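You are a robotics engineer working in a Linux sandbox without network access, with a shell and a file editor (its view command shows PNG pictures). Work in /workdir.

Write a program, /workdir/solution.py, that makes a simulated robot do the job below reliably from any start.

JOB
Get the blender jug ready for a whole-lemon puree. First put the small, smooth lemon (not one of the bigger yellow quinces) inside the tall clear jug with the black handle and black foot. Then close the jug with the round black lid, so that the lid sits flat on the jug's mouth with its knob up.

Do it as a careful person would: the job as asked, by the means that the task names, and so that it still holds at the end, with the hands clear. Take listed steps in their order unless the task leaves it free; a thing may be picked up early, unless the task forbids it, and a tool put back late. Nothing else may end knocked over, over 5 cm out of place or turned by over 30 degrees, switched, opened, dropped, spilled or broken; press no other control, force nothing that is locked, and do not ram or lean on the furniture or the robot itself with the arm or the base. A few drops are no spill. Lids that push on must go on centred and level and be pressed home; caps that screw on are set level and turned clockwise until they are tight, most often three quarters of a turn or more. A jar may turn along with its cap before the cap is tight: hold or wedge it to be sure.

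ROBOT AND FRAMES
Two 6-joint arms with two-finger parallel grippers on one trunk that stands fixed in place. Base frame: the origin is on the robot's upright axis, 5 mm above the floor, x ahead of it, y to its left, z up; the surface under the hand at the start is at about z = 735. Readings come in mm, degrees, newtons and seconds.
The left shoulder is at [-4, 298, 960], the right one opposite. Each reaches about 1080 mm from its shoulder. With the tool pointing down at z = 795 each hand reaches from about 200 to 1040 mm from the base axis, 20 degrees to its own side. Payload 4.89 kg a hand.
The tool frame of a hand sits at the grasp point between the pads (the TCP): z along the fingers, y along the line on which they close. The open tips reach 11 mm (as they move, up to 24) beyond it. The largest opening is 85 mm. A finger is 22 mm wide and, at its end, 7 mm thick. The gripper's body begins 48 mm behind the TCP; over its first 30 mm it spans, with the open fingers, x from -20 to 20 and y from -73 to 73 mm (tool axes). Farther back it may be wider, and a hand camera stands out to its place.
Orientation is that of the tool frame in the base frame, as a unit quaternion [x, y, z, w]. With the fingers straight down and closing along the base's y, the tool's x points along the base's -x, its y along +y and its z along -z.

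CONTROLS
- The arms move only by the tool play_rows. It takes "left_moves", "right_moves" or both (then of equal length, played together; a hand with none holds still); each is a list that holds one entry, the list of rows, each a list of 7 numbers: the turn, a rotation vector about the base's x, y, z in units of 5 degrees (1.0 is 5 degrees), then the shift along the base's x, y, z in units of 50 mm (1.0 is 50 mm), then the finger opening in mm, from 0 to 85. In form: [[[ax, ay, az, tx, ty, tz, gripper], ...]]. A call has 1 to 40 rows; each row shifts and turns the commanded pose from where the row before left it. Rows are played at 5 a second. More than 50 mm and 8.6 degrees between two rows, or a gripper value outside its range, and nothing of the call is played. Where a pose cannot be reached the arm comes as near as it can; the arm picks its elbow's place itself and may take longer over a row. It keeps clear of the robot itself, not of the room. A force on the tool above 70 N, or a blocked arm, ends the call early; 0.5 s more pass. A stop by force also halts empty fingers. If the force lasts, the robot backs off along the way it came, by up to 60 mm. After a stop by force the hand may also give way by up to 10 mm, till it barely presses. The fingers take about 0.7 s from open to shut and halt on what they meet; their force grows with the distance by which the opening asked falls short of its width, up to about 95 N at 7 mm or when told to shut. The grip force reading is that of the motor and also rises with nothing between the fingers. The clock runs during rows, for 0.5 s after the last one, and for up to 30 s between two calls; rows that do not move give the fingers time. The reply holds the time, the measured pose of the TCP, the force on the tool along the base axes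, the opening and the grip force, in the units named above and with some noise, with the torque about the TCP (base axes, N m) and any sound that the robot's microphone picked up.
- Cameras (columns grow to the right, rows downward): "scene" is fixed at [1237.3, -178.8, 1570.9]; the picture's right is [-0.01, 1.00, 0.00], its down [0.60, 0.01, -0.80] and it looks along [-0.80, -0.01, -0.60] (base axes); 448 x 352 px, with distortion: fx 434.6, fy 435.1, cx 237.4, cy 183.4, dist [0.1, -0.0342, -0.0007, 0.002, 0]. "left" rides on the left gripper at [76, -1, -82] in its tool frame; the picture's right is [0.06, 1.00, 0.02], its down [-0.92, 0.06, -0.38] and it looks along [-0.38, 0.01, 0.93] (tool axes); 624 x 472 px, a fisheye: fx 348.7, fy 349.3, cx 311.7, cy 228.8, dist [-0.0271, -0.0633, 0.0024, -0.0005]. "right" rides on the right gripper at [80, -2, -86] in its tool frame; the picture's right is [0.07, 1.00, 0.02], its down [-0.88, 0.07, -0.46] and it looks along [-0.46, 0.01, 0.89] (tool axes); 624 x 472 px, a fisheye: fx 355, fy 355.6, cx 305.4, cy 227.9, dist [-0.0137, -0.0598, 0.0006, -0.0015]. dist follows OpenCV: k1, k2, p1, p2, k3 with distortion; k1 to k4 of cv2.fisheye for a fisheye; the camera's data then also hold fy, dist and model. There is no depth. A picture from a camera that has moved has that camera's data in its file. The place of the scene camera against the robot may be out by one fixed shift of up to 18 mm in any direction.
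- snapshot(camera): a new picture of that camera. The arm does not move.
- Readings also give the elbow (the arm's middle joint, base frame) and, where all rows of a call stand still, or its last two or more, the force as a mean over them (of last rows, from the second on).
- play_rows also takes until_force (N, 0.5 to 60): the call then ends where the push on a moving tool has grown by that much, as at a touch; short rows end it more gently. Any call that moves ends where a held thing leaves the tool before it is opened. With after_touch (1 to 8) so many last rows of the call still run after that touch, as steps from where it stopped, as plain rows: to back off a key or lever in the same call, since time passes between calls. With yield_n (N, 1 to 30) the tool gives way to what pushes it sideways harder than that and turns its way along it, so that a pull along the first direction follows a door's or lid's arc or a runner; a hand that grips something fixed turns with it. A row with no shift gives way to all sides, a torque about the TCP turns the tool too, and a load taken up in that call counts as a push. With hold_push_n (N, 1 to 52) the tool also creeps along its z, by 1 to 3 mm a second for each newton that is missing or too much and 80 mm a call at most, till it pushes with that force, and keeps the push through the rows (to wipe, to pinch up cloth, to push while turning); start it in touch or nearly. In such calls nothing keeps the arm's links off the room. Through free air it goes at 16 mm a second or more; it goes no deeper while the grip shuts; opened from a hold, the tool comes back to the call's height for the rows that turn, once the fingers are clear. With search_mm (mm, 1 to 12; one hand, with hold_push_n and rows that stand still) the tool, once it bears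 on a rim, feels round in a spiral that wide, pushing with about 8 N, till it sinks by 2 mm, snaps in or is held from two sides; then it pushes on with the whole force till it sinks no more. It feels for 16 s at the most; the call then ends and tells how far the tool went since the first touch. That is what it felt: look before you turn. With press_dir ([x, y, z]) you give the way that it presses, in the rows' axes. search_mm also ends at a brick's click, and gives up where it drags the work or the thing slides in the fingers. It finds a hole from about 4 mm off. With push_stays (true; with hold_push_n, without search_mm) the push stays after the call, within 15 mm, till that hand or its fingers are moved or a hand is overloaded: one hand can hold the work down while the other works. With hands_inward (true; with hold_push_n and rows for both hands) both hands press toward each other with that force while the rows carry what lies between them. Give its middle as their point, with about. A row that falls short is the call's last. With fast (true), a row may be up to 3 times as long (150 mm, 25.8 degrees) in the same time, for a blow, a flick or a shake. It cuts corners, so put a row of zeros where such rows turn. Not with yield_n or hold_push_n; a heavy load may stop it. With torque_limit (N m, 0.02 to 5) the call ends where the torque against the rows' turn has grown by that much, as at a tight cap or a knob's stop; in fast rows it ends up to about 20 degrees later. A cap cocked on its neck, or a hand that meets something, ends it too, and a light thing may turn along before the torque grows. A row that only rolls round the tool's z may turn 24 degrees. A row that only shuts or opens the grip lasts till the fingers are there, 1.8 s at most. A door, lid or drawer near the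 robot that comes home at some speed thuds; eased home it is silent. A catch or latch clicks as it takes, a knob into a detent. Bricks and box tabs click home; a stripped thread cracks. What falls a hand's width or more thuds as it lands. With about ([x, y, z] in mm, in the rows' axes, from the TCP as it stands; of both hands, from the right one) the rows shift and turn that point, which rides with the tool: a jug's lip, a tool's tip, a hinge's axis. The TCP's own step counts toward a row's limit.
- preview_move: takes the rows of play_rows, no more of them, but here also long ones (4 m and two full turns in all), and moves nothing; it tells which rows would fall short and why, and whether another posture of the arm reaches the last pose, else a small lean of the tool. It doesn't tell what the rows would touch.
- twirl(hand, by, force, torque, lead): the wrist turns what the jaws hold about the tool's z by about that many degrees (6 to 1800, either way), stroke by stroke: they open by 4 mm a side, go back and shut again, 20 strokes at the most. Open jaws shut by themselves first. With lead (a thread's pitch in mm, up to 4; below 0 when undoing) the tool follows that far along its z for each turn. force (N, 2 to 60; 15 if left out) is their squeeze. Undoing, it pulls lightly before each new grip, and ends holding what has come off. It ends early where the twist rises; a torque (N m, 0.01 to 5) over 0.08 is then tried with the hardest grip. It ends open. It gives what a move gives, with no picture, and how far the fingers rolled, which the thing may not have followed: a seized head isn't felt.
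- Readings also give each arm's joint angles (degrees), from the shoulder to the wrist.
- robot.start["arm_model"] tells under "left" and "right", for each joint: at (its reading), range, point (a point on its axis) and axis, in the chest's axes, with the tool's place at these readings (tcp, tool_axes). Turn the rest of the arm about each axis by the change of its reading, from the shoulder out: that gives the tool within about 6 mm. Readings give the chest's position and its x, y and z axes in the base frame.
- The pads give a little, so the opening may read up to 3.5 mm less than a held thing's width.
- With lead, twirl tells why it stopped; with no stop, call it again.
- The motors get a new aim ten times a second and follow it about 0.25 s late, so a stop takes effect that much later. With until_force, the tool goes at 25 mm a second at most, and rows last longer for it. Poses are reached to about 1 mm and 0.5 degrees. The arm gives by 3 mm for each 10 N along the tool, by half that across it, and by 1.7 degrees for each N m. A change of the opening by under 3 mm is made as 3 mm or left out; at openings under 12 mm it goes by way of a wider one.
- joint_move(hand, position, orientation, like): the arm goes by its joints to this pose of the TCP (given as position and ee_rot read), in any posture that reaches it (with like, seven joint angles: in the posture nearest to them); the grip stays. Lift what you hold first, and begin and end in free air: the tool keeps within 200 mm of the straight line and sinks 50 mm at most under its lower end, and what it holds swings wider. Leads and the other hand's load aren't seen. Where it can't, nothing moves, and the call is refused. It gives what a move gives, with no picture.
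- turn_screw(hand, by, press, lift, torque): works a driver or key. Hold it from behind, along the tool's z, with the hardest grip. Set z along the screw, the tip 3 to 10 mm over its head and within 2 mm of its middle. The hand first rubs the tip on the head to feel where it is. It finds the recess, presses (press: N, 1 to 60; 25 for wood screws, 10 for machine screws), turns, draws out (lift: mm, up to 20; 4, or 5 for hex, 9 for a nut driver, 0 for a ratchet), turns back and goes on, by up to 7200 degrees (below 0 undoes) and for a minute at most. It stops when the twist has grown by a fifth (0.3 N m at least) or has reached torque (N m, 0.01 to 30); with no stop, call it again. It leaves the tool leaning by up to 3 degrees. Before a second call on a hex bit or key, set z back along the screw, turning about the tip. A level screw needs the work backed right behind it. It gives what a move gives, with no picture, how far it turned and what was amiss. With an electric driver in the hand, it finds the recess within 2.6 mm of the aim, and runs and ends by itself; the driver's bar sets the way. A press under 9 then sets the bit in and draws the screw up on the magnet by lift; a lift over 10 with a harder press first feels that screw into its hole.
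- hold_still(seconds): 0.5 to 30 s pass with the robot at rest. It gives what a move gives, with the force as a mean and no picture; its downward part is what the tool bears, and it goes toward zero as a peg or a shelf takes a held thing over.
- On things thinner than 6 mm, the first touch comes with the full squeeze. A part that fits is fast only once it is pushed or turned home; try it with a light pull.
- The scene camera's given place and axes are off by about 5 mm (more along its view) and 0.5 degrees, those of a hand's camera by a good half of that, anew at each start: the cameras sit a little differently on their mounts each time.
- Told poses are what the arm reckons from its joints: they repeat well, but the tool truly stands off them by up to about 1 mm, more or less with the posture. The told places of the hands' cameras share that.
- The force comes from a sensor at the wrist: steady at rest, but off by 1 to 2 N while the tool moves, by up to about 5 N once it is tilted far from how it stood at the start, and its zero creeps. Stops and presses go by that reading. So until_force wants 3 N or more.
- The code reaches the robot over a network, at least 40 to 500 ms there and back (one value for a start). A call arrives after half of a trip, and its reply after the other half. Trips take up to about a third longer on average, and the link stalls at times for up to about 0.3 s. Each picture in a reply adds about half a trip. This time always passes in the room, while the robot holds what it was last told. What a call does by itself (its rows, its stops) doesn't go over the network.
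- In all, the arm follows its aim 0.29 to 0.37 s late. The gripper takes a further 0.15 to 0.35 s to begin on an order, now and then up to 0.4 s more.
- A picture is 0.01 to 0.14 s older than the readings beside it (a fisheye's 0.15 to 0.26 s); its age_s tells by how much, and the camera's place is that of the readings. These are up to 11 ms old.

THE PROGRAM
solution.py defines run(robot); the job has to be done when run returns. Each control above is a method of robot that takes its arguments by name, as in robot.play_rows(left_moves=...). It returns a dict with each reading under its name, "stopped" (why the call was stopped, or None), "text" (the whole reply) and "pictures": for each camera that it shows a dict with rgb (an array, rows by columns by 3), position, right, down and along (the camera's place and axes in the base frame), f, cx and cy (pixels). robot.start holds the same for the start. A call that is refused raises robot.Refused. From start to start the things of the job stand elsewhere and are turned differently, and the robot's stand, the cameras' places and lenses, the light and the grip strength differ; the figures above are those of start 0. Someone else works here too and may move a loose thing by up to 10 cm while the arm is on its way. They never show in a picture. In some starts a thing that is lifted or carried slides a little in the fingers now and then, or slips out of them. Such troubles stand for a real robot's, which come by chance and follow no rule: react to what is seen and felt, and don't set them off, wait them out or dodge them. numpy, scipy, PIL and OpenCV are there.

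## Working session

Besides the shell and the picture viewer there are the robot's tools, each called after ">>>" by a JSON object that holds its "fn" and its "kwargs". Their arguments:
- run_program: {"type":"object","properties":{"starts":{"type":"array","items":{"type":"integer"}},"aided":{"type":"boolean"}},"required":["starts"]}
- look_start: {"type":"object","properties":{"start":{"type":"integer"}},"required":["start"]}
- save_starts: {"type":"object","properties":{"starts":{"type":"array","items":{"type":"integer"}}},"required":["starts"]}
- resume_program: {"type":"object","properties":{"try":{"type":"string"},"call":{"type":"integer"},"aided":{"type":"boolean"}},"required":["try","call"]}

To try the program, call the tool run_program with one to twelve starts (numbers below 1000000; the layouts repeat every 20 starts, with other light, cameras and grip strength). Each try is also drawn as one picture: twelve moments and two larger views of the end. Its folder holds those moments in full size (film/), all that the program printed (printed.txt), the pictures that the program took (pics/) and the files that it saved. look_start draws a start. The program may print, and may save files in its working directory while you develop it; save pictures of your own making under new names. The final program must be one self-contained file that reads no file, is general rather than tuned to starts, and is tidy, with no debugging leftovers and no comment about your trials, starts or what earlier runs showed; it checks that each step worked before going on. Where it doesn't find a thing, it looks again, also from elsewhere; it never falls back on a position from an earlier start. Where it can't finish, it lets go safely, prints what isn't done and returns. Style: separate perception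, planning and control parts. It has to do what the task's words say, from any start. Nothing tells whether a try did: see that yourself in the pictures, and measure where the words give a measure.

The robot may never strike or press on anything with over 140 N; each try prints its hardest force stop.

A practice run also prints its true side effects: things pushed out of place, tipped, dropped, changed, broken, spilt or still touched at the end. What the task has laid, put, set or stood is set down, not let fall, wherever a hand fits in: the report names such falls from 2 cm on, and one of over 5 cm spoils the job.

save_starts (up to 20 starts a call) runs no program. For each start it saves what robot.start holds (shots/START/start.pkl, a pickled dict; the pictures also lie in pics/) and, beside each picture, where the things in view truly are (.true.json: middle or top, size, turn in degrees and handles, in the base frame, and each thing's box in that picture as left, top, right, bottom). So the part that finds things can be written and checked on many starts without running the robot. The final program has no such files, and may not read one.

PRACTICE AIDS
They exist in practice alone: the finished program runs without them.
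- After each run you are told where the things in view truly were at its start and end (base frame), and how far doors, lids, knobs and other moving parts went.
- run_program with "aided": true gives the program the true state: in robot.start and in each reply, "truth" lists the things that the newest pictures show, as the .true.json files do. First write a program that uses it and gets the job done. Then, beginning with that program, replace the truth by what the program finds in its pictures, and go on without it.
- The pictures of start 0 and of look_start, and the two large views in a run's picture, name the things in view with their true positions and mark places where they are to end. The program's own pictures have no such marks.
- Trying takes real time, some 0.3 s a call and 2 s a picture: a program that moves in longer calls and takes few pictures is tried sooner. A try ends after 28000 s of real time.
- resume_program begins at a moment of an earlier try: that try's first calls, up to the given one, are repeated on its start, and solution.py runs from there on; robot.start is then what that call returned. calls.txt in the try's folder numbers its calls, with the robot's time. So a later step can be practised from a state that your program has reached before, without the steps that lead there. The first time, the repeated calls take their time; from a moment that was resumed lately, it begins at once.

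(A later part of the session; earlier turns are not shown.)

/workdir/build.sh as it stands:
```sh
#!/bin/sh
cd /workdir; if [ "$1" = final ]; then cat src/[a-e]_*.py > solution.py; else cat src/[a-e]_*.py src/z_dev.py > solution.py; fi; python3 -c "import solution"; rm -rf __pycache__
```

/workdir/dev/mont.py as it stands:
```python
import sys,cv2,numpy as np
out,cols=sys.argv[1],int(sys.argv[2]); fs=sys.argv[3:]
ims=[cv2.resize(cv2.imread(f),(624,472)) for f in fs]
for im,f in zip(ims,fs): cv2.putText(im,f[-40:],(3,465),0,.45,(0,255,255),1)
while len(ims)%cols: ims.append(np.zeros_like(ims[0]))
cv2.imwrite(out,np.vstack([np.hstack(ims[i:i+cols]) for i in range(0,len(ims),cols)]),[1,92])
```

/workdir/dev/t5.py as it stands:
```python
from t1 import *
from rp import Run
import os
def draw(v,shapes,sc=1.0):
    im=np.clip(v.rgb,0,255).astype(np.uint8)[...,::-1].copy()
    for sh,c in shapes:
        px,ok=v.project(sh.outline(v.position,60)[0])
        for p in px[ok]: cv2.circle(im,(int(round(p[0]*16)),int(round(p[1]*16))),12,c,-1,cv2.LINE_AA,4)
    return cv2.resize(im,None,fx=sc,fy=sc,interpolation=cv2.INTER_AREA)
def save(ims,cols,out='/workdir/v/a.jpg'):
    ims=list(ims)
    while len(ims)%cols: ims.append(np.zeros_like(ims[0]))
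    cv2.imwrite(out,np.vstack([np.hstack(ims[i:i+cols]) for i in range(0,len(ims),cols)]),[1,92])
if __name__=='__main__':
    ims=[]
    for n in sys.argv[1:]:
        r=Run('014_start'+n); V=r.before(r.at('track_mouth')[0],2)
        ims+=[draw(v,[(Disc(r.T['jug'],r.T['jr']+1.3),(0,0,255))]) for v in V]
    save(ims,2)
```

```bash
cd /workdir && cat src/c_planning.py src/d_control.py
```

```text
# ----------------------------------------------------------------------------
# Planning
# ----------------------------------------------------------------------------

LEMON_IN_TOOL = np.array([0.0, 0.0, 5.0])
APPROACH = 100.0
HOVER = 120.0


class Chain:
    """One arm's kinematics, to tell what it reaches with room to spare in every joint."""

    def __init__(self, start, hand):
        model = start["arm_model"][hand]
        origin, frame = np.array(start["chest position"], float), np.array(start["chest axes"], float)
        used = np.linalg.norm(model["axis"], axis=1) > 0.5
        self.rest = np.radians(model["at"])[used]
        self.limits = np.radians(np.array(model["range"])[used] + [7, -7]).T
        self.points = origin + np.array(model["point"])[used] @ frame
        self.axes = unit(np.array(model["axis"])[used] @ frame)
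        self.tool = Pose(origin + np.array(model["tcp"]) @ frame,
                         Rotation.from_matrix((np.array(model["tool_axes"]) @ frame).T))
        self.shoulder = self.points[0]

    def forward(self, joints):
        """The tool's pose and the Jacobian, with lengths in units of 300 mm."""
        turn, shift, points, axes = np.eye(3), np.zeros(3), [], []
        steps = Rotation.from_rotvec(self.axes * (joints - self.rest)[:, None]).as_matrix()
        for point, axis, step in zip(self.points, self.axes, steps):
            points.append(turn @ point + shift)
            axes.append(turn @ axis)
            shift, turn = shift + turn @ (point - step @ point), turn @ step
        tool = Pose(turn @ self.tool.position + shift, Rotation.from_matrix(turn) * self.tool.rotation)
        return tool, np.hstack([np.cross(axes, tool.position - points) / 300, axes]).T

    def reaches(self, *poses):
        joints = self.rest
        for pose in poses:
            for _ in range(40):
                tool, jacobian = self.forward(joints)
                error = np.r_[(pose.position - tool.position) / 300,
                              (pose.rotation * tool.rotation.inv()).as_rotvec()]
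                if np.linalg.norm(error) < 2e-3:
                    break
                step = np.linalg.solve(jacobian.T @ jacobian + 1e-3 * np.eye(len(joints)), jacobian.T @ error)
                joints = np.clip(joints + step / max(1, np.abs(step).max() / 0.3), *self.limits)
            else:
                return False
        return True


def tool_rotation(azimuth=180.0, lean=0.0):
    """Fingers down and closing along a level line, the camera toward the azimuth, the wrist leaning that way."""
    return Rotation.from_euler("ZY", [azimuth - 180, 180 - lean], degrees=True)


def poses_between(start, end, step):
    """Even steps to the end pose that never wind the wrist past half a turn."""
    rest = tool_rotation()
    first, last = ((pose.rotation * rest.inv()).as_rotvec() for pose in (start, end))
    shift = end.position - start.position
    count = int(np.ceil(max(np.linalg.norm(shift) / step, np.degrees(np.linalg.norm(last - first)) / 8, 1)))
    return [Pose(start.position + share * shift, Rotation.from_rotvec(first + share * (last - first)) * rest)
            for share in np.arange(1, count + 1) / count]


def homeward(chain, point):
    return azimuth_of(chain.shoulder - point)


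def raised(chain, pose, height):
    """The pose lifted to that height at least, and drawn in toward the shoulder where reach demands."""
    high = Pose(at_height(pose.position, max(height, pose.position[2])), pose.rotation)
    inward = heading(homeward(chain, pose.position))
    return next((near for near in (high.shifted(pull * inward) for pull in range(0, 300, 15))
                 if chain.reaches(near)), high)


def route(chain, start, end, safe_height):
    """Waypoints to the end pose; longer ways lead over everything that stands on the worktop."""
    far = level_distance(start.position, end.position) > 135
    height = safe_height if far else min(safe_height, max(start.position[2], end.position[2]))
    return [raised(chain, start, height), raised(chain, end, height), end]


def poses_over(chain, target, offsets, least_height):
    """Poses at the offsets (tool axes) from a target, as upright as the arm's reach allows.

    They stand farther back where they would be under the least height. There are none out of reach.
    """
    for lean in range(0, 49, 4):
        poses = [Pose(target, tool_rotation(homeward(chain, target), lean)).offset(shift) for shift in offsets]
        lacking = max(least_height - min(pose.position[2] for pose in poses), 0)
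        poses = [pose.offset([0, 0, -lacking / np.cos(np.radians(lean))]) for pose in poses]
        if chain.reaches(*poses):
            return poses
    return []


def pose_down_on(chain, point):
    """The most upright pose in which the arm comes straight down on a point, or None."""
    for lean in range(0, 21, 4):
        pose = Pose(point, tool_rotation(homeward(chain, point), lean))
        if chain.reaches(pose.shifted(HOVER * UP), pose):
            return pose
    return None


def pose_aside(chain, hand, things, height):
    """A pose over the worktop, out of the other hand's way to the things, with the first of them in view."""
    side = SIDE[hand]
    place = np.array([things[0][0] - 40, side * (max(side * thing[1] for thing in things) + 310), height])
    _, across, down = things[0] - place
    roll = Rotation.from_euler("x", np.arctan2(across, -down) / 2)
    return raised(chain, Pose(place, roll * tool_rotation()), height)


def hand_parts(opening, closed):
    """Points (tool frame) on the fingers, open and closed, and on the rest of the hand."""
    tip, parts = tip_reach(closed), []
    for side in (-1, 1):
        pads = box_points([-11, 0, 11], side * np.linspace(closed / 2, opening / 2 + 8, 3), tip - np.arange(0, 41, 8))
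        links = box_points([-17, 0, 17], side * np.linspace(20, 72, 5), np.arange(-30, -80, -12))
        parts += [pads, links]
    camera = box_points(np.arange(35, 96, 12), [-18, 0, 18], [-68, -85, -102])
    plug = box_points([-40, -55, -70], [-18, 0, 18], [-75, -90, -105])
    wrist = np.vstack([45 * heading(np.arange(0.0, 360.0, 45.0)) - back * UP for back in range(80, 260, 25)])
    return parts + [camera, plug, wrist]


def jug_points(mouth, worktop):
    rim, _ = mouth.outline(mouth.centre, 48)
    return np.vstack([rim - drop * UP for drop in np.arange(0, mouth.centre[2] - worktop, 10)])


def clearest_grasp(chain, poses, parts, obstacles, floor):
    """The reachable grasp whose hand keeps clearest of the obstacles on its way in, or None."""
    tree = cKDTree(obstacles)
    swept = [np.vstack([part - back * UP for back in (0, 20, 45, 90)]) for part in parts]

    def cost(pose):
        total = 0.0
        for part in swept:
            points = pose.to_base(part)
            gaps = np.minimum(tree.query(points, distance_upper_bound=40)[0], 40)
            total += np.exp(-gaps.min() / 8) + 3 * np.mean(np.exp(-gaps / 8)) + max(floor - points[:, 2].min(), 0)
        camera_side, _, fingers = pose.rotation.as_matrix().T
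        twist = 1 - unit(camera_side[:2]) @ heading(homeward(chain, pose.position))[:2]
        return total + 0.1 * twist + 0.5 * (1 + fingers[2])

    for pose in sorted(poses, key=cost):
        unwound = (pose.rotation * tool_rotation().inv()).magnitude() < np.radians(150)
        if unwound and chain.reaches(pose.offset([0, 0, -APPROACH]), pose):
            return pose
    return None


def lemon_opening(lemon):
    return min(FULL_OPENING, 2 * lemon.radius + 13)


def plan_lemon_grasp(chain, lemon, obstacles, worktop):
    poses = [Pose(lemon.centre + abs(lean) / 15 * UP, tool_rotation(azimuth, lean)).offset(-LEMON_IN_TOOL)
             for azimuth in range(0, 360, 6) for lean in (0, 16, 32, -32)]
    parts = hand_parts(lemon_opening(lemon), 2 * lemon.radius - 5)
    return clearest_grasp(chain, poses, parts, obstacles, worktop + 4)


def knob_opening(lid):
    return min(FULL_OPENING, KNOB_WIDTH * lid.radius + 18)


def knob_top(lid):
    return lid.centre + (LID_HEIGHT - LID_EDGE_HEIGHT) * lid.radius * lid.normal


def levelling(disc):
    """The rotation that makes a disc level."""
    return Rotation.from_rotvec(unit(np.cross(disc.normal, UP)) * np.radians(disc.tilt))


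def plan_lid_grasp(chain, lid, least_lean, obstacles, worktop):
    """The hand leans on the knob at least as much as it must over the jug."""
    poses = [Pose(knob_top(lid), levelling(lid).inv() * tool_rotation(azimuth, lean))
             for azimuth in range(0, 360, 10) for lean in np.arange(least_lean, 25, 8)]
    parts = hand_parts(knob_opening(lid), KNOB_WIDTH * lid.radius)
    return clearest_grasp(chain, poses, parts, obstacles, worktop)


def seated_lid(mouth, lid):
    """Where the lid's edge is when the lid sits on the mouth."""
    return Disc(mouth.centre + (LID_EDGE_HEIGHT - LID_PLUG_DEPTH) * lid.radius * UP, lid.radius)


def entry_depth(mouth, opening, lean):
    """How far below the rim the TCP may go before the finger links or the camera near the glass."""
    room = mouth.radius - 4.5 - opening / 2
    links = np.interp(room, [12, 22, 31, 37, 42], [0, 12, 21, 27, 40])
    camera = 68 * np.cos(np.radians(lean)) - 95 * np.sin(np.radians(lean)) - 14
    return float(min(links, camera))


def handover_poses(giver, height):
    """The giver's and the taker's pose on the lemon: they face each other, their closing lines crossed."""
    side, place = SIDE[giver], np.array([640.0, 0.0, height])
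    rotations = tool_rotation(-90 * side, -66), Rotation.from_euler("x", 66 * side, degrees=True) * tool_rotation()
    return [Pose(place, rotation).offset(-LEMON_IN_TOOL) for rotation in rotations]


def sits_flat(lid, mouth):
    seat = seated_lid(mouth, lid)
    return lid.tilt < 2.5 and level_distance(lid.centre, seat.centre) < 7 and abs(lid.centre - seat.centre)[2] < 5


# ----------------------------------------------------------------------------
# Control
# ----------------------------------------------------------------------------

GENTLE_GRIP = 9.0
GRIP_STEP = 3.1


class Trouble(Exception):
    """A step did not work out."""


def require(value, complaint):
    if not value:
        raise Trouble(complaint)
    return value


@dataclass
class Load:
    """What a hand holds: the pose at which it can be set down, and the opening that lets it go."""
    rest: Pose
    release: float


class Arm:
    """One arm with its gripper and camera. Both arms share the latest readings."""

    def __init__(self, robot, readings, hand):
        self.robot, self.readings, self.hand = robot, readings, hand
        self.chain = Chain(robot.start, hand)
        self.grip = FULL_OPENING
        self.mount = np.zeros(3)
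        self.way_out = None
        self.load = None

    def reading(self, name):
        return np.array(self.readings[f"{self.hand}_{name}"], float)

    @property
    def pose(self):
        return Pose(self.reading("position"), Rotation.from_quat(self.reading("ee_rot")))

    @property
    def opening(self):
        return float(self.reading("opening"))

    def grips(self):
        return self.opening > 25 and self.reading("finger_force") > 2

    def shoot(self):
        return Shot(self.robot.snapshot(camera=self.hand)["pictures"][self.hand], self.pose, self.opening)

    def look(self):
        return self.shoot().view(self.mount)

    def play(self, poses, **options):
        """Play one row for each pose. Returns why that was stopped, or None."""
        rows = [[*((after.rotation * before.rotation.inv()).as_rotvec(degrees=True) / 5).tolist(),
                 *((after.position - before.position) / 50).tolist(), float(self.grip)]
                for before, after in zip([self.pose, *poses], poses)]
        for first in range(0, len(rows), 40):
            try:
                reply = self.robot.play_rows(**{f"{self.hand}_moves": [rows[first:first + 40]]}, **options)
            except self.robot.Refused as refusal:
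                raise Trouble(f"a move was refused: {refusal}") from refusal
            self.readings.update(reply)
            self.check_load()
            if reply["stopped"]:
                return reply["stopped"]
        return None

    def short_of(self, pose):
        return float(np.linalg.norm(self.pose.position - pose.position))

    def move(self, *waypoints, step=None):
        """Go through free air and come to rest."""
        for remaining in (waypoints, waypoints[-1:]):
            poses = [self.pose]
            for waypoint in remaining:
                poses += poses_between(poses[-1], waypoint, step or (25.0 if self.load else 45.0))
            stopped = self.play(poses[1:] + poses[-1:] * 2)
            lifted_off = stopped and "left the tool" in stopped and not self.load
            require(not stopped or lifted_off, f"the {self.hand} arm was {stopped}")
            if self.short_of(waypoints[-1]) < 3:
                return
            require(np.linalg.norm(self.reading("contact_force")) < 15, f"something holds the {self.hand} hand back")
        require(self.short_of(waypoints[-1]) < 8, f"the {self.hand} arm fell short of its aim")

    def feel_toward(self, pose, force):
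        """Go slowly until something pushes back. Returns whether it did."""
        self.way_out = self.way_out or self.pose
        return self.play(poses_between(self.pose, pose, 5.0), until_force=force) is not None

    def withdraw(self):
        """Go back to where the hand began to feel its way."""
        if self.way_out:
            self.move(self.way_out, step=12.0)
        self.way_out = None

    def press_down(self, force, **options):
        """Press, then ease off again. Given search_mm, the tool first feels round for a seat."""
        self.play([self.pose] * 8, hold_push_n=force, press_dir=[0, 0, -1], **options)
        self.play([self.pose.shifted(0.25 * force * UP)] * 3)

        self.grip = float(np.clip(opening, 0, FULL_OPENING))
        self.play([self.pose] * 3)

    def grip_gently(self, width):
        """Close on a soft thing of about that width, in the jaws' least steps, until it just resists."""
        self.set_grip(min(self.grip, width - 1))
        while self.reading("finger_force") < GENTLE_GRIP and self.grip > width - 12:
            self.set_grip(self.grip - GRIP_STEP)

    def check_load(self):
        """Take up the slack if the load has slid in the fingers. It is lost if they meet nothing."""
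        if self.load and not self.grips():
            load, self.load = self.load, None
            self.set_grip(self.grip - GRIP_STEP)
            require(self.grips(), f"the {self.hand} hand has lost what it held")
            self.load = load

    def release(self, opening):
        self.load = None
        self.set_grip(opening)
```

```bash
cd /workdir && cat src/e_task.py src/z_dev.py; ./build.sh final; wc -l solution.py
```

```text
# ----------------------------------------------------------------------------
# The job
# ----------------------------------------------------------------------------

ATTEMPTS = 10
CLUTTER_HEIGHT = 4.8   # in lid radii: an empty hand this high over the worktop clears its bottles
LOAD_DEPTH = 45.0      # how much lower than the hand a load hangs
# Where each hand looks from (ahead, and to its own side); one set after the other.
SURVEY_STATIONS = (((340, 200), (620, 260)),
                   ((420, 520), (660, 400), (580, 170), (300, 230)))
# Where the tool stands, in its own axes, from a thing that it measures.
MOUTH_VIEWS = ((-38, -35, -140), (-38, 35, -140))
FRUIT_VIEWS = ((10, 90, -320), (10, -90, -320), (-100, 0, -320))
LID_VIEWS = ((20, -60, -310), (20, 60, -310))
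SEATED_LID_VIEWS = ((0, -45, -120), (0, 45, -120))


class Job:
    def __init__(self, robot):
        readings = dict(robot.start)
        self.arms = {hand: Arm(robot, readings, hand) for hand in HANDS}
        self.survey_height = max(arm.pose.position[2] for arm in self.arms.values())
        self.safe_height = self.survey_height
        self.first_shots = {hand: Shot(robot.start["pictures"][hand], arm.pose, arm.opening)
                            for hand, arm in self.arms.items()}
        self.surveys = 0
        self.views = []
        self.worktop = self.mouth = self.lemon = self.lid = None
        self.lid_rest = self.lid_in_tool = None

    def persist(self, step):
        """Try a step until it has worked, with a new look round after each trouble."""
        for attempt in range(ATTEMPTS):
            try:
                if attempt or not self.views:
                    self.back_off()
                    self.survey()
                step()
                return True
            except Trouble as trouble:
                print(f"Trouble: {trouble}.")
        return False

    def finish(self):
        """Set down whatever is still held, and leave the hands open and high up."""
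        for _ in range(3):
            try:
                self.back_off()
                if self.laden_arm():
                    self.set_down(self.laden_arm())
                for arm in self.arms.values():
                    self.park(arm)
                return
            except Trouble as trouble:
                print(f"Trouble: {trouble}.")

    # Getting about

    def other(self, arm):
        return self.arms[OTHER[arm.hand]]

    def laden_arm(self):
        return next((arm for arm in self.arms.values() if arm.load), None)

    def choose_arm(self, *points):
        """The arm that best reaches the points, the first above all. The other one makes room."""
        def drawback(arm):
            return ([pose_down_on(arm.chain, point) is None for point in points],
                    level_distance(arm.chain.shoulder, points[0]))
        arm = min(self.arms.values(), key=drawback)
        self.park(self.other(arm))
        return arm

    def travel(self, arm, pose):
        arm.move(*route(arm.chain, arm.pose, pose, self.safe_height))

    def park(self, arm):
        """Go to the arm's own side. A load stays over the worktop."""
        ahead = max(self.mouth.centre[0], 500.0) if arm.load else 380.0
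        pose = raised(arm.chain, Pose(np.array([ahead, 480.0 * SIDE[arm.hand], 0.0]), tool_rotation()),
                      self.safe_height + 30)
        if arm.short_of(pose) > 10:
            self.travel(arm, pose)

    def back_off(self):
        for arm in self.arms.values():
            arm.withdraw()
        for arm in self.arms.values():
            if arm.load or SIDE[arm.hand] * arm.pose.position[1] < 80:
                self.park(arm)
            if not arm.load and arm.grip < FULL_OPENING:
                arm.set_grip(FULL_OPENING)

    def set_down(self, arm):
        if not arm.chain.reaches(arm.load.rest):
            arm = self.hand_over(arm)
        self.park(self.other(arm))
        self.travel(arm, arm.load.rest.offset([0, 0, -APPROACH]))
        arm.feel_toward(arm.load.rest.offset([0, 0, 8]), 4)
        arm.release(arm.load.release)
        arm.withdraw()

    # Looking

    def survey(self):
        """Look over the worktop. The lid, being plainest, gives its height and the blender's size."""
        self.views = []
        for arm in (arm for arm in self.arms.values() if not arm.load):
            shots = []
            for ahead, aside in SURVEY_STATIONS[self.surveys % len(SURVEY_STATIONS)]:
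                station = Pose(np.array([ahead, SIDE[arm.hand] * aside, 0.0]), tool_rotation())
                self.travel(arm, raised(arm.chain, station, self.survey_height))
                shots.append(arm.shoot())
            if arm.hand in self.first_shots:
                shots.append(self.first_shots.pop(arm.hand))
                arm.mount = mount_error(shots)
            self.views += [shot.view(arm.mount) for shot in shots]
        self.surveys += 1
        if self.laden_arm():
            return
        lid = find_lid(self.views, self.survey_height - np.arange(640, 300, -20))
        if self.lid is None:
            self.lid = require(lid, "the lid is not in sight")
            self.worktop = lid.centre[2] - LID_EDGE_HEIGHT * lid.radius
            self.safe_height = self.worktop + CLUTTER_HEIGHT * lid.radius + LOAD_DEPTH
        elif lid and abs(lid.radius / self.lid.radius - 1) < 0.12:
            self.lid = replace(lid, radius=self.lid.radius)

    def look_over(self, arm, point, offsets):
        """Views of a point from above; none if it is too far off."""
        views = []
        for pose in poses_over(arm.chain, point, offsets, self.safe_height - LOAD_DEPTH):
            self.travel(arm, pose)
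            views.append(arm.look())
            if arm.load:
                self.hide_lemon(arm, views[-1])
        return views

    def measure_mouth(self, arm, guess):
        """The jug's mouth near the guess, seen from right above, and these views; else None."""
        for _ in range(3):
            views = self.look_over(arm, guess.centre, MOUTH_VIEWS)
            if not views:
                break
            near = track_mouth(views, guess, self.worktop)
            if level_distance(near.centre, guess.centre) < 20:
                mouth = measure_disc(views, near, GLASS_EDGE, 25.0)
                return (mouth, views) if is_mouth(views, mouth, self.worktop, self.lid.radius) else None
            if near.support < 0.35:
                break
            guess = near
        return None

    def locate_jug(self, arm=None):
        """Measure the jug's mouth anew. Returns whether the lemon lies in the jug."""
        height = self.worktop + JUG_HEIGHT * self.lid.radius
        guesses = [Disc(at_height(foot, height), MOUTH_RADIUS * self.lid.radius)
                   for foot, _ in find_jug_feet(self.views, self.worktop, self.lid.radius, worktop_plan())]
        for guess in ([self.mouth] if self.mouth else []) + guesses:
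            found = self.measure_mouth(arm or self.choose_arm(guess.centre), guess)
            if found:
                self.mouth, views = found
                return holds_lemon(views, self.mouth, self.worktop)
        raise Trouble("the jug is not in sight")

    def jug_foot(self):
        return at_height(self.mouth.centre, self.worktop + FOOT_HEIGHT * self.lid.radius)

    def watch_jug(self, watcher, *keep_clear):
        """Post the free hand beside the jug, which the laden one will hardly see. Returns its view."""
        self.travel(watcher, pose_aside(watcher.chain, watcher.hand, [self.jug_foot(), *keep_clear], self.safe_height))
        return watcher.look()

    def check_jug(self, watcher, reference):
        require(looks_unchanged(reference, watcher.look(), self.jug_foot(), self.mouth.radius), "the jug has moved")

    def locate_lemon(self):
        """Find the lemon. Returns the arm that is to take it, and that arm's views of it."""
        radius = LEMON_RADIUS * self.mouth.radius / MOUTH_RADIUS
        guesses = likely_lemons(self.views, self.worktop, radius, worktop_plan())[:6]
        for _ in range(8):
            guess = require(guesses, "the lemon is not in sight").pop(0)
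            arm = self.choose_arm(guess.centre, self.mouth.centre)
            views = self.look_over(arm, guess.centre, FRUIT_VIEWS)
            if not views:
                continue
            for near in likely_lemons(views, self.worktop, radius, local_plan(guess.centre, 170.0))[:1]:
                self.lemon = measure_ball(views, near)
                if level_distance(near.centre, guess.centre) > 50:
                    guesses.insert(0, near)
                elif lemon_doubt(views, self.lemon, self.worktop, radius) < 0.85:
                    return arm, views
        raise Trouble("the lemon is not in sight")

    def measure_lid(self, arm):
        for _ in range(3):
            guess = Disc(self.lid.centre, self.lid.radius)
            views = self.look_over(arm, guess.centre, SEATED_LID_VIEWS if self.covers_mouth(guess) else LID_VIEWS)
            require(views, "the lid is too far off to look at")
            near = track_disc(views[-1], guess, LID_EDGE, 130.0)
            lid = fit_outline(measure_disc(views, near, LID_EDGE, 25.0), views, LID_EDGE,
                              [10, 10, 10, 3, 0.15, 0.15], (8.0, 4.0, 2.0))
            require(is_lid(views, lid), "the lid is no longer where it was")
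            self.lid = lid
            if level_distance(lid.centre, guess.centre) < 35:
                return
        raise Trouble("the lid keeps moving")

    def covers_mouth(self, lid):
        return np.linalg.norm(lid.centre - self.mouth.centre) < lid.radius

    def lemon_in_hand(self, arm, view):
        """The lemon as it sits between the fingers, or None."""
        seen = track_ball(view, Ball(arm.pose.to_base(LEMON_IN_TOOL), self.lemon.radius), 18.0)
        return seen if seen.support > 0.45 and inside_values(view, seen, "yellow").mean() > 0.05 else None

    def hide_lemon(self, arm, view):
        held = require(self.lemon_in_hand(arm, view), "the lemon is not to be seen in the fingers")
        view.hide(held.outline(view.position)[0])

    # The lemon

    def fill_jug(self):
        if self.locate_jug():
            return
        arm = self.laden_arm() or self.take_lemon()
        if not pose_down_on(arm.chain, self.mouth.centre):
            arm = self.hand_over(arm)
        self.park(self.other(arm))
        self.lower_lemon(arm)
        require(self.locate_jug(arm), "the lemon is not in the jug")

    def take_lemon(self):
        arm, views = self.locate_lemon()
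        lemon = self.lemon
        obstacles = np.vstack([clutter_points(views + best_views(self.views, lemon, 3), lemon, self.worktop),
                               jug_points(self.mouth, self.worktop)])
        grasp = require(plan_lemon_grasp(arm.chain, lemon, obstacles, self.worktop), "the lemon is out of reach")
        arm.set_grip(lemon_opening(lemon))
        self.travel(arm, grasp.offset([0, 0, -APPROACH]))
        seen = track_ball(arm.look(), lemon, 20.0)
        require(seen.support > 0.45 and np.linalg.norm(seen.centre - lemon.centre) < 10, "the lemon has moved")
        grasp = grasp.shifted(seen.centre - lemon.centre)
        arm.feel_toward(grasp, 6)
        require(arm.short_of(grasp) < 8, "something is in the fingers' way")
        require(self.lemon_in_hand(arm, arm.look()), "the lemon is not between the fingers")
        arm.grip_gently(2 * lemon.radius)
        if not arm.grips():
            arm.release(lemon_opening(lemon))
            raise Trouble("the fingers missed the lemon")
        arm.load = Load(arm.pose, lemon_opening(lemon))
        before = arm.look()
        arm.move(arm.pose.offset([0, 0, -30]), step=6.0)
        if leaves_came_along(before, arm.look()):
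            arm.feel_toward(arm.load.rest, 4)
            arm.release(arm.load.release)
            raise Trouble("a twig was caught with the lemon")
        arm.withdraw()
        return arm

    def hand_over(self, giver):
        """Pass the lemon to the other hand, which is returned."""
        taker, load = self.other(giver), giver.load
        offered, taking = handover_poses(giver.hand, self.safe_height + 20)
        self.park(taker)
        self.travel(giver, offered)
        taker.set_grip(load.release)
        self.travel(taker, taking.offset([0, 0, -APPROACH]))
        views = [giver.look(), taker.look()]
        held = require(self.lemon_in_hand(giver, views[0]), "the lemon is not to be seen in the fingers")
        taking = Pose(refine_ball(views, held).centre, taking.rotation).offset(-LEMON_IN_TOOL)
        taker.feel_toward(taking, 6)
        require(taker.short_of(taking) < 8, "the other hand did not get round the lemon")
        taker.grip_gently(2 * held.radius)
        if not taker.grips():
            taker.release(load.release)
            raise Trouble("the other hand missed the lemon")
        giver.release(load.release)
        taker.load, taker.way_out = load, None
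        giver.way_out = giver.pose.offset([0, 0, -APPROACH])
        taker.grip_gently(2 * held.radius)
        giver.withdraw()
        return taker

    def lower_lemon(self, arm):
        """Take the lemon as deep into the mouth as the hand fits, and let go there."""
        self.locate_jug(arm)
        reference = self.watch_jug(self.other(arm))
        at_rim = require(pose_down_on(arm.chain, self.mouth.centre), "the jug is out of reach")
        self.travel(arm, at_rim.shifted(60 * UP))
        self.check_jug(self.other(arm), reference)
        opening = arm.opening + 10
        if arm.feel_toward(at_rim.shifted(-entry_depth(self.mouth, opening, at_rim.lean) * UP), 4):
            require(arm.pose.position[2] < self.mouth.centre[2], "the lemon met something over the jug's mouth")
            arm.move(arm.pose.shifted(10 * UP))
        self.check_jug(self.other(arm), reference)
        arm.release(opening)
        if self.lemon_in_hand(arm, arm.look()):
            arm.move(at_rim.shifted(10 * UP), step=8.0)
            arm.set_grip(FULL_OPENING)
        arm.withdraw()

    # The lid

    def close_jug(self):
        arm = self.laden_arm() or self.choose_arm(self.lid.centre, self.mouth.centre)
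        watcher, reference = self.other(arm), None
        if not arm.load:
            self.measure_lid(arm)
            if sits_flat(self.lid, self.mouth):
                return
            if not self.covers_mouth(self.lid):
                require(self.locate_jug(arm), "the lemon is not in the jug")
                reference = self.watch_jug(watcher, self.lid.centre)
            self.take_lid(arm)
        if reference is None:
            self.park(arm)
            require(self.locate_jug(watcher), "the lemon is not in the jug")
            reference = self.watch_jug(watcher)
        self.seat_lid(arm, reference)
        self.measure_lid(arm)
        require(sits_flat(self.lid, self.mouth), "the lid does not sit flat")

    def follow_lid(self, arm, tolerance):
        """Look at the lid under the hand. Returns how far it lies from where it was thought to be."""
        expected, self.lid = self.lid, track_disc(arm.look(), self.lid, LID_EDGE, 20.0)
        shift = self.lid.centre - expected.centre
        require(self.lid.support > 0.5 and np.linalg.norm(shift) < tolerance, "the lid has moved")
        return shift

    def take_lid(self, arm):
        """Feel for the lid's face beside the knob, so that the pads cover the whole knob, and grip it."""
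        lid = self.lid
        knob_width = KNOB_WIDTH * lid.radius
        lean = require(pose_down_on(arm.chain, self.mouth.centre), "the jug is out of reach").lean
        grasp = require(plan_lid_grasp(arm.chain, lid, lean, jug_points(self.mouth, self.worktop), self.worktop),
                        "the lid is out of reach")
        arm.set_grip(knob_opening(lid))
        self.travel(arm, grasp.shifted(50 * lid.normal))
        grasp = grasp.shifted(self.follow_lid(arm, 12))
        arm.move(grasp.shifted(35 * lid.normal))
        touched = arm.feel_toward(grasp.shifted(-12 * lid.normal), 4)
        require(touched and arm.short_of(grasp) < 12, "the finger tips did not come down beside the knob")
        closing_swing = tip_reach(knob_width) - tip_reach(arm.opening)
        arm.move(arm.pose.shifted((closing_swing + 1.5) * lid.normal))
        self.follow_lid(arm, 6)
        if not self.covers_mouth(lid):
            self.lid_rest = arm.pose
        arm.set_grip(knob_width)
        arm.set_grip(0)
        if not arm.grips() or abs(arm.opening - knob_width) > 12:
            arm.release(knob_opening(lid))
            raise Trouble("the fingers missed the knob")
        arm.load = Load(self.lid_rest, knob_opening(lid))
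        self.lid_in_tool = self.lid.moved(arm.pose.inverse())
        arm.withdraw()

    def seating_pose(self, arm):
        """See how the lid sits in the fingers now. Returns the tool's pose that would seat it."""
        view = arm.look()
        held = fit_tilted_lid([view], self.lid_in_tool.moved(arm.pose))
        require(is_lid([view], held), "the lid is not to be seen in the fingers")
        self.lid_in_tool = held.moved(arm.pose.inverse())
        centred = Pose(seated_lid(self.mouth, self.lid).centre, levelling(held) * arm.pose.rotation)
        return centred.offset(-self.lid_in_tool.centre)

    def seat_lid(self, arm, reference):
        rotation = tool_rotation(homeward(arm.chain, self.mouth.centre), arm.load.rest.lean)
        self.travel(arm, Pose(self.mouth.centre + 90 * UP, rotation))
        self.lid = seated_lid(self.mouth, self.lid)
        arm.move(self.seating_pose(arm).shifted(28 * UP), step=12.0)
        self.check_jug(self.other(arm), reference)
        seat = self.seating_pose(arm)
        arm.move(seat.shifted(22 * UP), step=5.0)
        require(arm.feel_toward(seat.shifted(-8 * UP), 5), "the lid met no jug")
        if arm.short_of(seat) > 5:
            arm.press_down(20, search_mm=8)
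        else:
            arm.press_down(20)
        require(arm.pose.position[2] < seat.position[2] + 7, "the lid did not go into the mouth")
        arm.release(arm.load.release)
        arm.withdraw()


def run(robot):
    job = Job(robot)
    filled = job.persist(job.fill_jug)
    closed = filled and job.persist(job.close_jug)
    job.finish()
    if closed:
        print("Done: the lemon is in the jug and the lid sits flat on its mouth.")
    elif filled:
        print("Not done: the lemon is in the jug, but the lid is not seated.")
    else:
        print("Not done: the lemon is not in the jug, and the jug is not closed.")


# ---- development wrapper (never part of the final file)
import pickle as _pk, traceback as _tb, time as _time
np.set_printoptions(precision=1, suppress=True)
_LOG = []; _TRUTH = {}; _TXT = []
def _say(*a): _TXT.append(' '.join(str(x) for x in a))
class _Rec:
    def __init__(s, robot):
        s.r = robot; s.start = robot.start; s.Refused = robot.Refused; s.note('start', {}, robot.start)
    def note(s, name, kw, rep):
        for t in rep.get('truth') or []:
            if isinstance(t, dict) and 'centre' in t:
                o = _TRUTH.get(t['name'])
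                if t['name'] in ('lid', 'jar lid', 'bottle cap', 'screw cap', 'wooden spoon', 'quince') and o and np.linalg.norm(np.subtract(o['centre'], t['centre'])) > 70: o = None
                if o and (np.linalg.norm(np.subtract(o['centre'], t['centre'])) > 2.5) and (t['name'] not in ('lemon', 'blender lid') or not any(a.load for a in _JOB[0].arms.values())):
                    _say('     ~moved', t['name'], np.subtract(t['centre'], o['centre']), t.get('tilt'))
                _TRUTH[t['name']] = t
        d = {k: v for k, v in rep.items() if k != 'pictures'}
        d['pictures'] = {c: {k: v for k, v in p.items() if k != 'rgb'} for c, p in (rep.get('pictures') or {}).items()}
        _LOG.append((name, kw, d))
        if name == 'play_rows':
            h = 'left' if 'left_moves' in kw else 'right'
            _say('  #%d' % (len(_LOG) - 1), h[0], np.array(rep[h + '_position']), 'F', rep[h + '_contact_force'], 'o %.0f' % kw[h + '_moves'][0][0][6], rep[h + '_opening'], rep[h + '_finger_force'], {k: v for k, v in kw.items() if 'moves' not in k} or '', rep['stopped'] or '', rep.get('heard') or '')
        elif name == 'snapshot': _say('  #%d' % (len(_LOG) - 1), 'snap', kw['camera'])
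    def __getattr__(s, name):
        def call(**kw):
            rep = getattr(s.r, name)(**kw); s.note(name, kw, rep); return rep
        return call
def _true(name):
    t = _TRUTH.get(name)
    if not t: return None
    p = np.array(t['centre'], float)
    if name == 'blender jug':
        a = np.radians(t['yaw']); p -= (t['size'][0] - t['size'][1] * 1.025) / 2 * np.array([np.cos(a), np.sin(a), 0]); p[2] = t['foot_top_z'][1]
    return p
def _show(x):
    if isinstance(x, (Disc, Ball)):
        ts = [(n, _true(n)) for n in (('lemon',) if isinstance(x, Ball) else ('blender jug', 'blender lid')) if _true(n) is not None]
        e = min(((np.linalg.norm(x.centre - p), n[-3:], x.centre - p) for n, p in ts), default=None, key=lambda q: q[0])
        return '<%s r%.1f s%.2f%s%s>' % (x.centre, x.radius, x.support, ' t%.1f' % x.tilt if isinstance(x, Disc) else '', ' err %s %s' % e[1:] if e and e[0] < 150 else '')
    if isinstance(x, Pose):
        a, _, z = x.rotation.as_matrix().T
        return '<%s cam %.0f from %.0f lean %.0f>' % (x.position, azimuth_of(a), azimuth_of(-z), np.degrees(np.arccos(-z[2])))
    if isinstance(x, (list, tuple)): return '[' + ', '.join(_show(y) for y in x[:4]) + ']'
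    if isinstance(x, (float, np.floating)): return '%.2f' % x
    return str(x)
def _wrap(name):
    f = globals()[name]
    def g(*a, **k):
        _DEPTH[0] += 1
        try: r = f(*a, **k)
        finally: _DEPTH[0] -= 1
        if not _DEPTH[0]: _say(name, _show(r))
        return r
    globals()[name] = g
_DEPTH = [0]; _JOB = []
for _n in 'mount_error find_lid find_jug_feet measure_disc track_mouth track_disc is_mouth holds_lemon likely_lemons measure_ball lemon_doubt plan_lemon_grasp track_ball refine_ball leaves_came_along fit_outline fit_tilted_lid plan_lid_grasp looks_unchanged sits_flat entry_depth free_spots measure_lid measure_mouth'.split():
    if _n in globals(): _wrap(_n)
_init = Job.__init__
def _new_init(s, robot): _JOB[:] = [s]; _init(s, robot)
Job.__init__ = _new_init
_print = print
def print(*a): _say('!!', *a); _print('#%d' % (len(_LOG) - 1), *a)
_run = run
def run(robot):
    _LOG.clear(); _TRUTH.clear(); _TXT.clear(); t0 = _time.process_time()
    try: _run(_Rec(robot))
    except Exception: _say(_tb.format_exc()); _print('CRASH', _tb.format_exc()[-300:])
    finally:
        if not getattr(robot, 'replay', False) is True:
            _pk.dump(_LOG, open('log.pkl', 'wb')); open('trace.txt', 'w').write('\n'.join(_TXT) + '\n')
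        _print('cpu %.0f' % (_time.process_time() - t0))
1388 solution.py
```

```bash
cd /workdir; ls runs/024_start213/pics | head -30; cat dev/t1.py dev/calls.py dev/rp.py dev/t11.py dev/t12.py; cat dev/ed.py
```

```text
000_left.json
000_left.png
000_right.json
000_right.png
000_scene.json
000_scene.png
004_left.json
004_left.png
006_left.json
006_left.png
009_right.json
009_right.png
011_right.json
011_right.png
015_left.json
015_left.png
018_left.json
018_left.png
022_right.json
022_right.png
025_right.json
025_right.png
027_right.json
027_right.png
031_left.json
031_left.png
034_left.json
034_left.png
036_left.json
036_left.png
import sys,time,glob; sys.path.insert(0,'/workdir/dev')
from data import *
exec(''.join(open(f).read() for f in sorted(glob.glob('/workdir/src/[a-e]_*.py'))))
np.set_printoptions(precision=1,suppress=True)
import glob,json,os,sys
run=sys.argv[1]; a,b=int(sys.argv[2]),int(sys.argv[3])
L=[l.split() for l in open(f'/workdir/runs/{run}/calls.txt')]
pics=sorted(glob.glob(f'/workdir/runs/{run}/pics/*.json'))[3:]
k=0;t0=0;out=[]
for l in L:
    t=float(l[1])
    if l[3]=='snapshot':
        j=json.load(open(pics[k])); out.append('\n%s:%s%s'%(l[0],os.path.basename(pics[k])[:5],[round(x) for x in j['position']])); k+=1
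    else: out.append('%s(%.1f)'%(l[0],t-t0))
    t0=t
print(' '.join(out[a-1:b]))
from t1 import *
import log as lg
class Run:
    def __init__(s, run):
        s.name = run; s.L = lg.load(run); s.n = int(run.split('start')[1]); s.T = truth(s.n); s.R = s.T['lr'] + 1.2; s.z0 = s.T['z0']
        s.snaps = [i for i, l in enumerate(s.L) if l[0] == 'snapshot']; s.trace = open(f'/workdir/runs/{run}/trace.txt').read().split('\n')
        m = [np.array(l.split('[')[1].split(']')[0].split(), float) for l in s.trace if l.startswith('mount_error')]
        s.mount = dict(zip(HANDS, m)); s.start = s.L[0][2]
    def view(s, n, cam=None):
        c, p = lg.pic(s.L, n, cam); st = next(d for _, _, d in s.L[n::-1] if c + '_position' in d)
        tool = Pose(np.array(st[c + '_position']), Rotation.from_quat(st[c + '_ee_rot']))
        v = Shot(p, tool, st[c + '_opening']).view(s.mount[c]); v.tool = tool; v.hand = c; v.opening = st[c + '_opening']; return v
    def at(s, word):
        """trace call numbers just before lines that start with word"""
        out, n = [], 0
        for l in s.trace:
            if l.startswith('  #'): n = int(l.split()[0][1:])
            elif l.startswith(word): out.append(n)
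        return out
    def before(s, n, k): return [s.view(i) for i in [j for j in s.snaps if j <= n][-k:]]
    def survey(s): return [s.view(0, h) for h in HANDS] + [s.view(i) for i in s.snaps if i <= s.at('find_lid')[0]]
    def true(s, name, n):
        for _, _, d in s.L[n::-1]:
            for t in d.get('truth') or []:
                if isinstance(t, dict) and t['name'] == name: return np.array(t['centre'], float)
from t10 import *
from t2 import calib,svc
def rep(name,S,T,z0,d):
    R=LEMON_RADIUS*(T['jr']+1.3)/MOUTH_RADIUS; F=likely_lemons(S,z0,R,worktop_plan())
    def dd(b): return lemon_doubt(best_views(S,b,1),b,z0,R)
    print(name,' | '.join('%s %d,%d d%.2f'%('***' if level_distance(b.centre,T['lemon'])<20 else nameof(d,b.centre)[:6] if d else '',*b.centre[:2],dd(b)) for b in F[:4]))
for s in S6:
    T=truth(s); run=f'006_start{s}'; rep(s,svc(run,'survey',calib(s,run)),T,T['z0']+np.random.uniform(-6,6),None)
for run in '008_start20 008_start21 008_start22 013_start23 012_start25'.split()+sorted(x.split('/')[-1] for x in glob.glob('/workdir/runs/01[45]_*')):
    r=Run(run); rep(run[-2:],r.survey(),r.T,r.z0-4,things(r))
for r,d,V,g in fruitsets():
    R=LEMON_RADIUS*(r.T['jr']+1.3)/MOUTH_RADIUS; z0=r.z0-4
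    F=likely_lemons(V,z0,R,local_plan(g.centre,170.))
    if F:
        m=measure_ball(V,F[0]); print('%d %s>%s %.2f y%.2f;'%(r.n,nameof(d,g.centre)[:5],nameof(d,m.centre)[:5],lemon_doubt(V,m,z0,R),skin(V[0],m)[1]),end=' ')
from t10 import *
rows=[]; tall={}
seen=set()
for run in '008_start20 008_start22'.split()+sorted(x.split('/')[-1] for x in glob.glob('/workdir/runs/01[4-9]_*')):
    r=Run(run); d=things(r)
    for t in d:
        if 'foot_top_z' in t and 'blender' not in t['name'] and t['name']!='lemon' and t['foot_top_z'][1]-r.z0>tall.get(r.n%20,(0,))[0]: tall[r.n%20]=(t['foot_top_z'][1]-r.z0,t['name'])
    if r.n in seen: continue
    seen.add(r.n); S=r.survey(); z0=r.z0-4; R=LEMON_RADIUS*(r.T['jr']+1.3)/MOUTH_RADIUS
    for b in find_fruit(S,z0,worktop_plan()):
        v=best_views(S,b,1)[0]; dist=np.linalg.norm(b.centre-v.position)
        rows.append((r.n,'lemon' if level_distance(b.centre,r.T['lemon'])<20 else nameof(d,b.centre),*b.centre[:2],dist,b.radius/R,b.centre[2]-b.radius-z0,b.support,*skin(v,b)))
pickle.dump(rows,open('/tmp/srows.pkl','wb')); print(sorted(tall.items()))
def sub(p,*pairs):
    s=open(p).read()
    for a,b in zip(pairs[::2],pairs[1::2]):
        assert s.count(a)==1,(a,s.count(a)); s=s.replace(a,b)
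    open(p,'w').write(s)
def between(p,a,b):
    s=open(p).read(); i=s.index(a); return s[i:s.index(b,i)]
A,B,C,D,E=['/workdir/src/'+f+'.py' for f in 'a_head b_perception c_planning d_control e_task'.split()]
```

```bash
cd /workdir && python3 dev/mont.py /tmp/m.png 2 runs/024_start213/pics/009_right.png runs/024_start213/pics/011_right.png runs/024_start213/pics/000_scene.png runs/024_start213/pics/005_left.png; ls runs/024_start213/pics/*.png | head -12; cat dev/stub_head.py dev/body_z.py
```

```text
runs/024_start213/pics/000_left.png
runs/024_start213/pics/000_right.png
runs/024_start213/pics/000_scene.png
runs/024_start213/pics/004_left.png
runs/024_start213/pics/006_left.png
runs/024_start213/pics/009_right.png
runs/024_start213/pics/011_right.png
runs/024_start213/pics/015_left.png
runs/024_start213/pics/018_left.png
runs/024_start213/pics/022_right.png
runs/024_start213/pics/025_right.png
runs/024_start213/pics/027_right.png
import numpy as np
from scipy.spatial.transform import Rotation as R
np.set_printoptions(precision=1,suppress=True)
OUT=[]
def lem(d,h='right'):
    t=[t for t in d.get('truth') or [] if isinstance(t,dict) and t['name']=='lemon']
    return (R.from_quat(d[h+'_ee_rot']).inv().apply(np.array(t[0]['centre'])-d[h+'_position']),t[0].get('tilt'),t[0].get('yaw')) if t else None
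def g(robot,o,n=3,**k):
    d=robot.play_rows(right_moves=[[[0,0,0,0,0,0,float(o)]]*n],**k)
    d['s']='%.1f>%.1f/%.1f%s%s'%(o,d['right_opening'],d['right_finger_force'],'!' if d['stopped'] else '',d.get('heard') or '')
    return d
def run(robot):
    try: body(robot)
    finally: open('out.txt','w').write('\n'.join(OUT)+'\n')
def place(robot,d,want,turn=0):
    r=R.from_quat(d['right_ee_rot']); s=r.apply(lem(d)[0]-want)
    return robot.play_rows(right_moves=[[[0,0,float(turn),*(s/100).tolist(),74]]*2])
def body(robot):
    rng=np.random.default_rng(3); d=g(robot,74,1); t=[t for t in d['truth'] if isinstance(t,dict) and t['name']=='lemon'][0]
    base=t['size'][0]*0.89; a=0; N={}
    for c in range(160):
        z=(-3,2,7,12)[c%4]
        place(robot,d,np.array([0,0,z]),-a)
        o=base+rng.uniform(-.7,.7); d=g(robot,o); F=d['right_finger_force']; k=bool(d['stopped'])
        if k:
            e=g(robot,o); OUT.append('%d z%d '%(c,z)+d['s']+' '+e['s']+' %s %s'%(lem(d),d['right_contact_force']))
        else: base+=0.12*(F-11)
        a=rng.uniform(-1,1)
        e=robot.play_rows(right_moves=[[[0,0,a,0,0,0,float(o)]]*2])
        if e['stopped']: OUT.append('%d z%d turning'%(c,z))
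        N.setdefault(z,[]).append((k,F,o,d['right_opening']))
        d=g(robot,74,1)
    for z,v in N.items(): OUT.append('z %d kicks %d mean %s'%(z,sum(x[0] for x in v),np.mean(v,axis=0)[1:]))
    OUT.append('base %.1f from %.1f'%(base,t['size'][0]*.89))[ WARN:0@0.031] global loadsave.cpp:275 findDecoder imread_('runs/024_start213/pics/005_left.png'): can't open/read file: check file path/integrity
Traceback (most recent call last):
  File "/workdir/dev/mont.py", line 3, in <module>
    ims=[cv2.resize(cv2.imread(f),(624,472)) for f in fs]
         ~~~~~~~~~~^^^^^^^^^^^^^^^^^^^^^^^^^
cv2.error: OpenCV(4.12.0) /io/opencv/modules/imgproc/src/resize.cpp:4208: error: (-215:Assertion failed) !ssize.empty() in function 'resize'
```

```bash
cd /workdir && python3 dev/mont.py /tmp/m.png 2 runs/024_start213/pics/009_right.png runs/024_start213/pics/011_right.png runs/024_start213/pics/000_scene.png runs/024_start213/pics/006_left.png; cat dev/data.py | head -40; cat dev/t10.py
```

```text
import pickle,glob,json,numpy as np
def truth(n):
    d={}
    for c in ('scene','left','right'):
        for t in json.load(open(f'/workdir/shots/{n%20}/pics/000_{c}.true.json'))['things']: d[t['name']]=t
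    J=d['blender jug']; a=np.radians(J['yaw'])
    p=np.array(J['centre'])-(J['size'][0]-J['size'][1]*1.025)/2*np.array([np.cos(a),np.sin(a),0]); p[2]=J['foot_top_z'][1]
    return dict(jug=p,jr=J['size'][1]/2,z0=J['foot_top_z'][0],lid=np.array(d['blender lid']['centre']),lr=d['blender lid']['size'][1]/2,lemon=np.array(d['lemon']['centre']),r=d['lemon']['size'][0]/2,s=J['size'][2]/220)
def snaps(run,tag):
    return [(f.split('_')[-2],pickle.load(open(f,'rb'))) for f in sorted(glob.glob(f'/workdir/runs/{run}/snap*_{tag}.pkl'))]
def start(n): return pickle.load(open(f'/workdir/shots/{n}/start.pkl','rb'))
S6=[1,2,3,4,8,11,13,15,18,19]
from t5 import *
def things(r):
    d=[]
    for _,_,x in r.L:
        for t in x.get('truth') or []:
            if isinstance(t,dict) and 'centre' in t: d.append(t)
    return d
def nameof(d,p):
    t=min(d,key=lambda t:np.linalg.norm(np.array(t['centre'])-p)); return t['name'] if np.linalg.norm(np.array(t['centre'])-p)<45 else '?'
def fruitsets():
    for run in sorted(x.split('/')[-1] for x in glob.glob('/workdir/runs/01[45]_*')):
        r=Run(run); d=things(r); G=[np.array(l.split()[1:],float) for l in r.trace if l.startswith('GUESS')]
        for n,g in zip(r.at('GUESS'),G): yield r,d,r.before(n,3),Ball(g[:3],g[3])
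if __name__=='__main__':
    rows=[]
    for r,d,V,g in fruitsets():
        R=r.T['jr']+1.3; z0=r.z0-4
        for b in find_fruit(V,z0,local_plan(g.centre,170.)):
            if level_distance(b.centre,g.centre)>130: continue
            m=measure_ball(V,b); sk=np.array([skin(v,m) for v in V])
            crops=[]
            for v in V:
                c=v.project(m.centre)[0]; crops.append(cv2.getRectSubPix(np.clip(v.rgb,0,255).astype(np.uint8),(90,90),(float(c[0]),float(c[1])))[...,::-1])
            rows.append(dict(run=r.n,name=nameof(d,m.centre),off=level_distance(b.centre,g.centre),r=m.radius/R,gap=m.centre[2]-m.radius-z0,sup=m.support,sk=sk,err=m.centre-r.T['lemon'],crops=crops,pos=m.centre))
    pickle.dump(rows,open('/tmp/rows.pkl','wb'))
```

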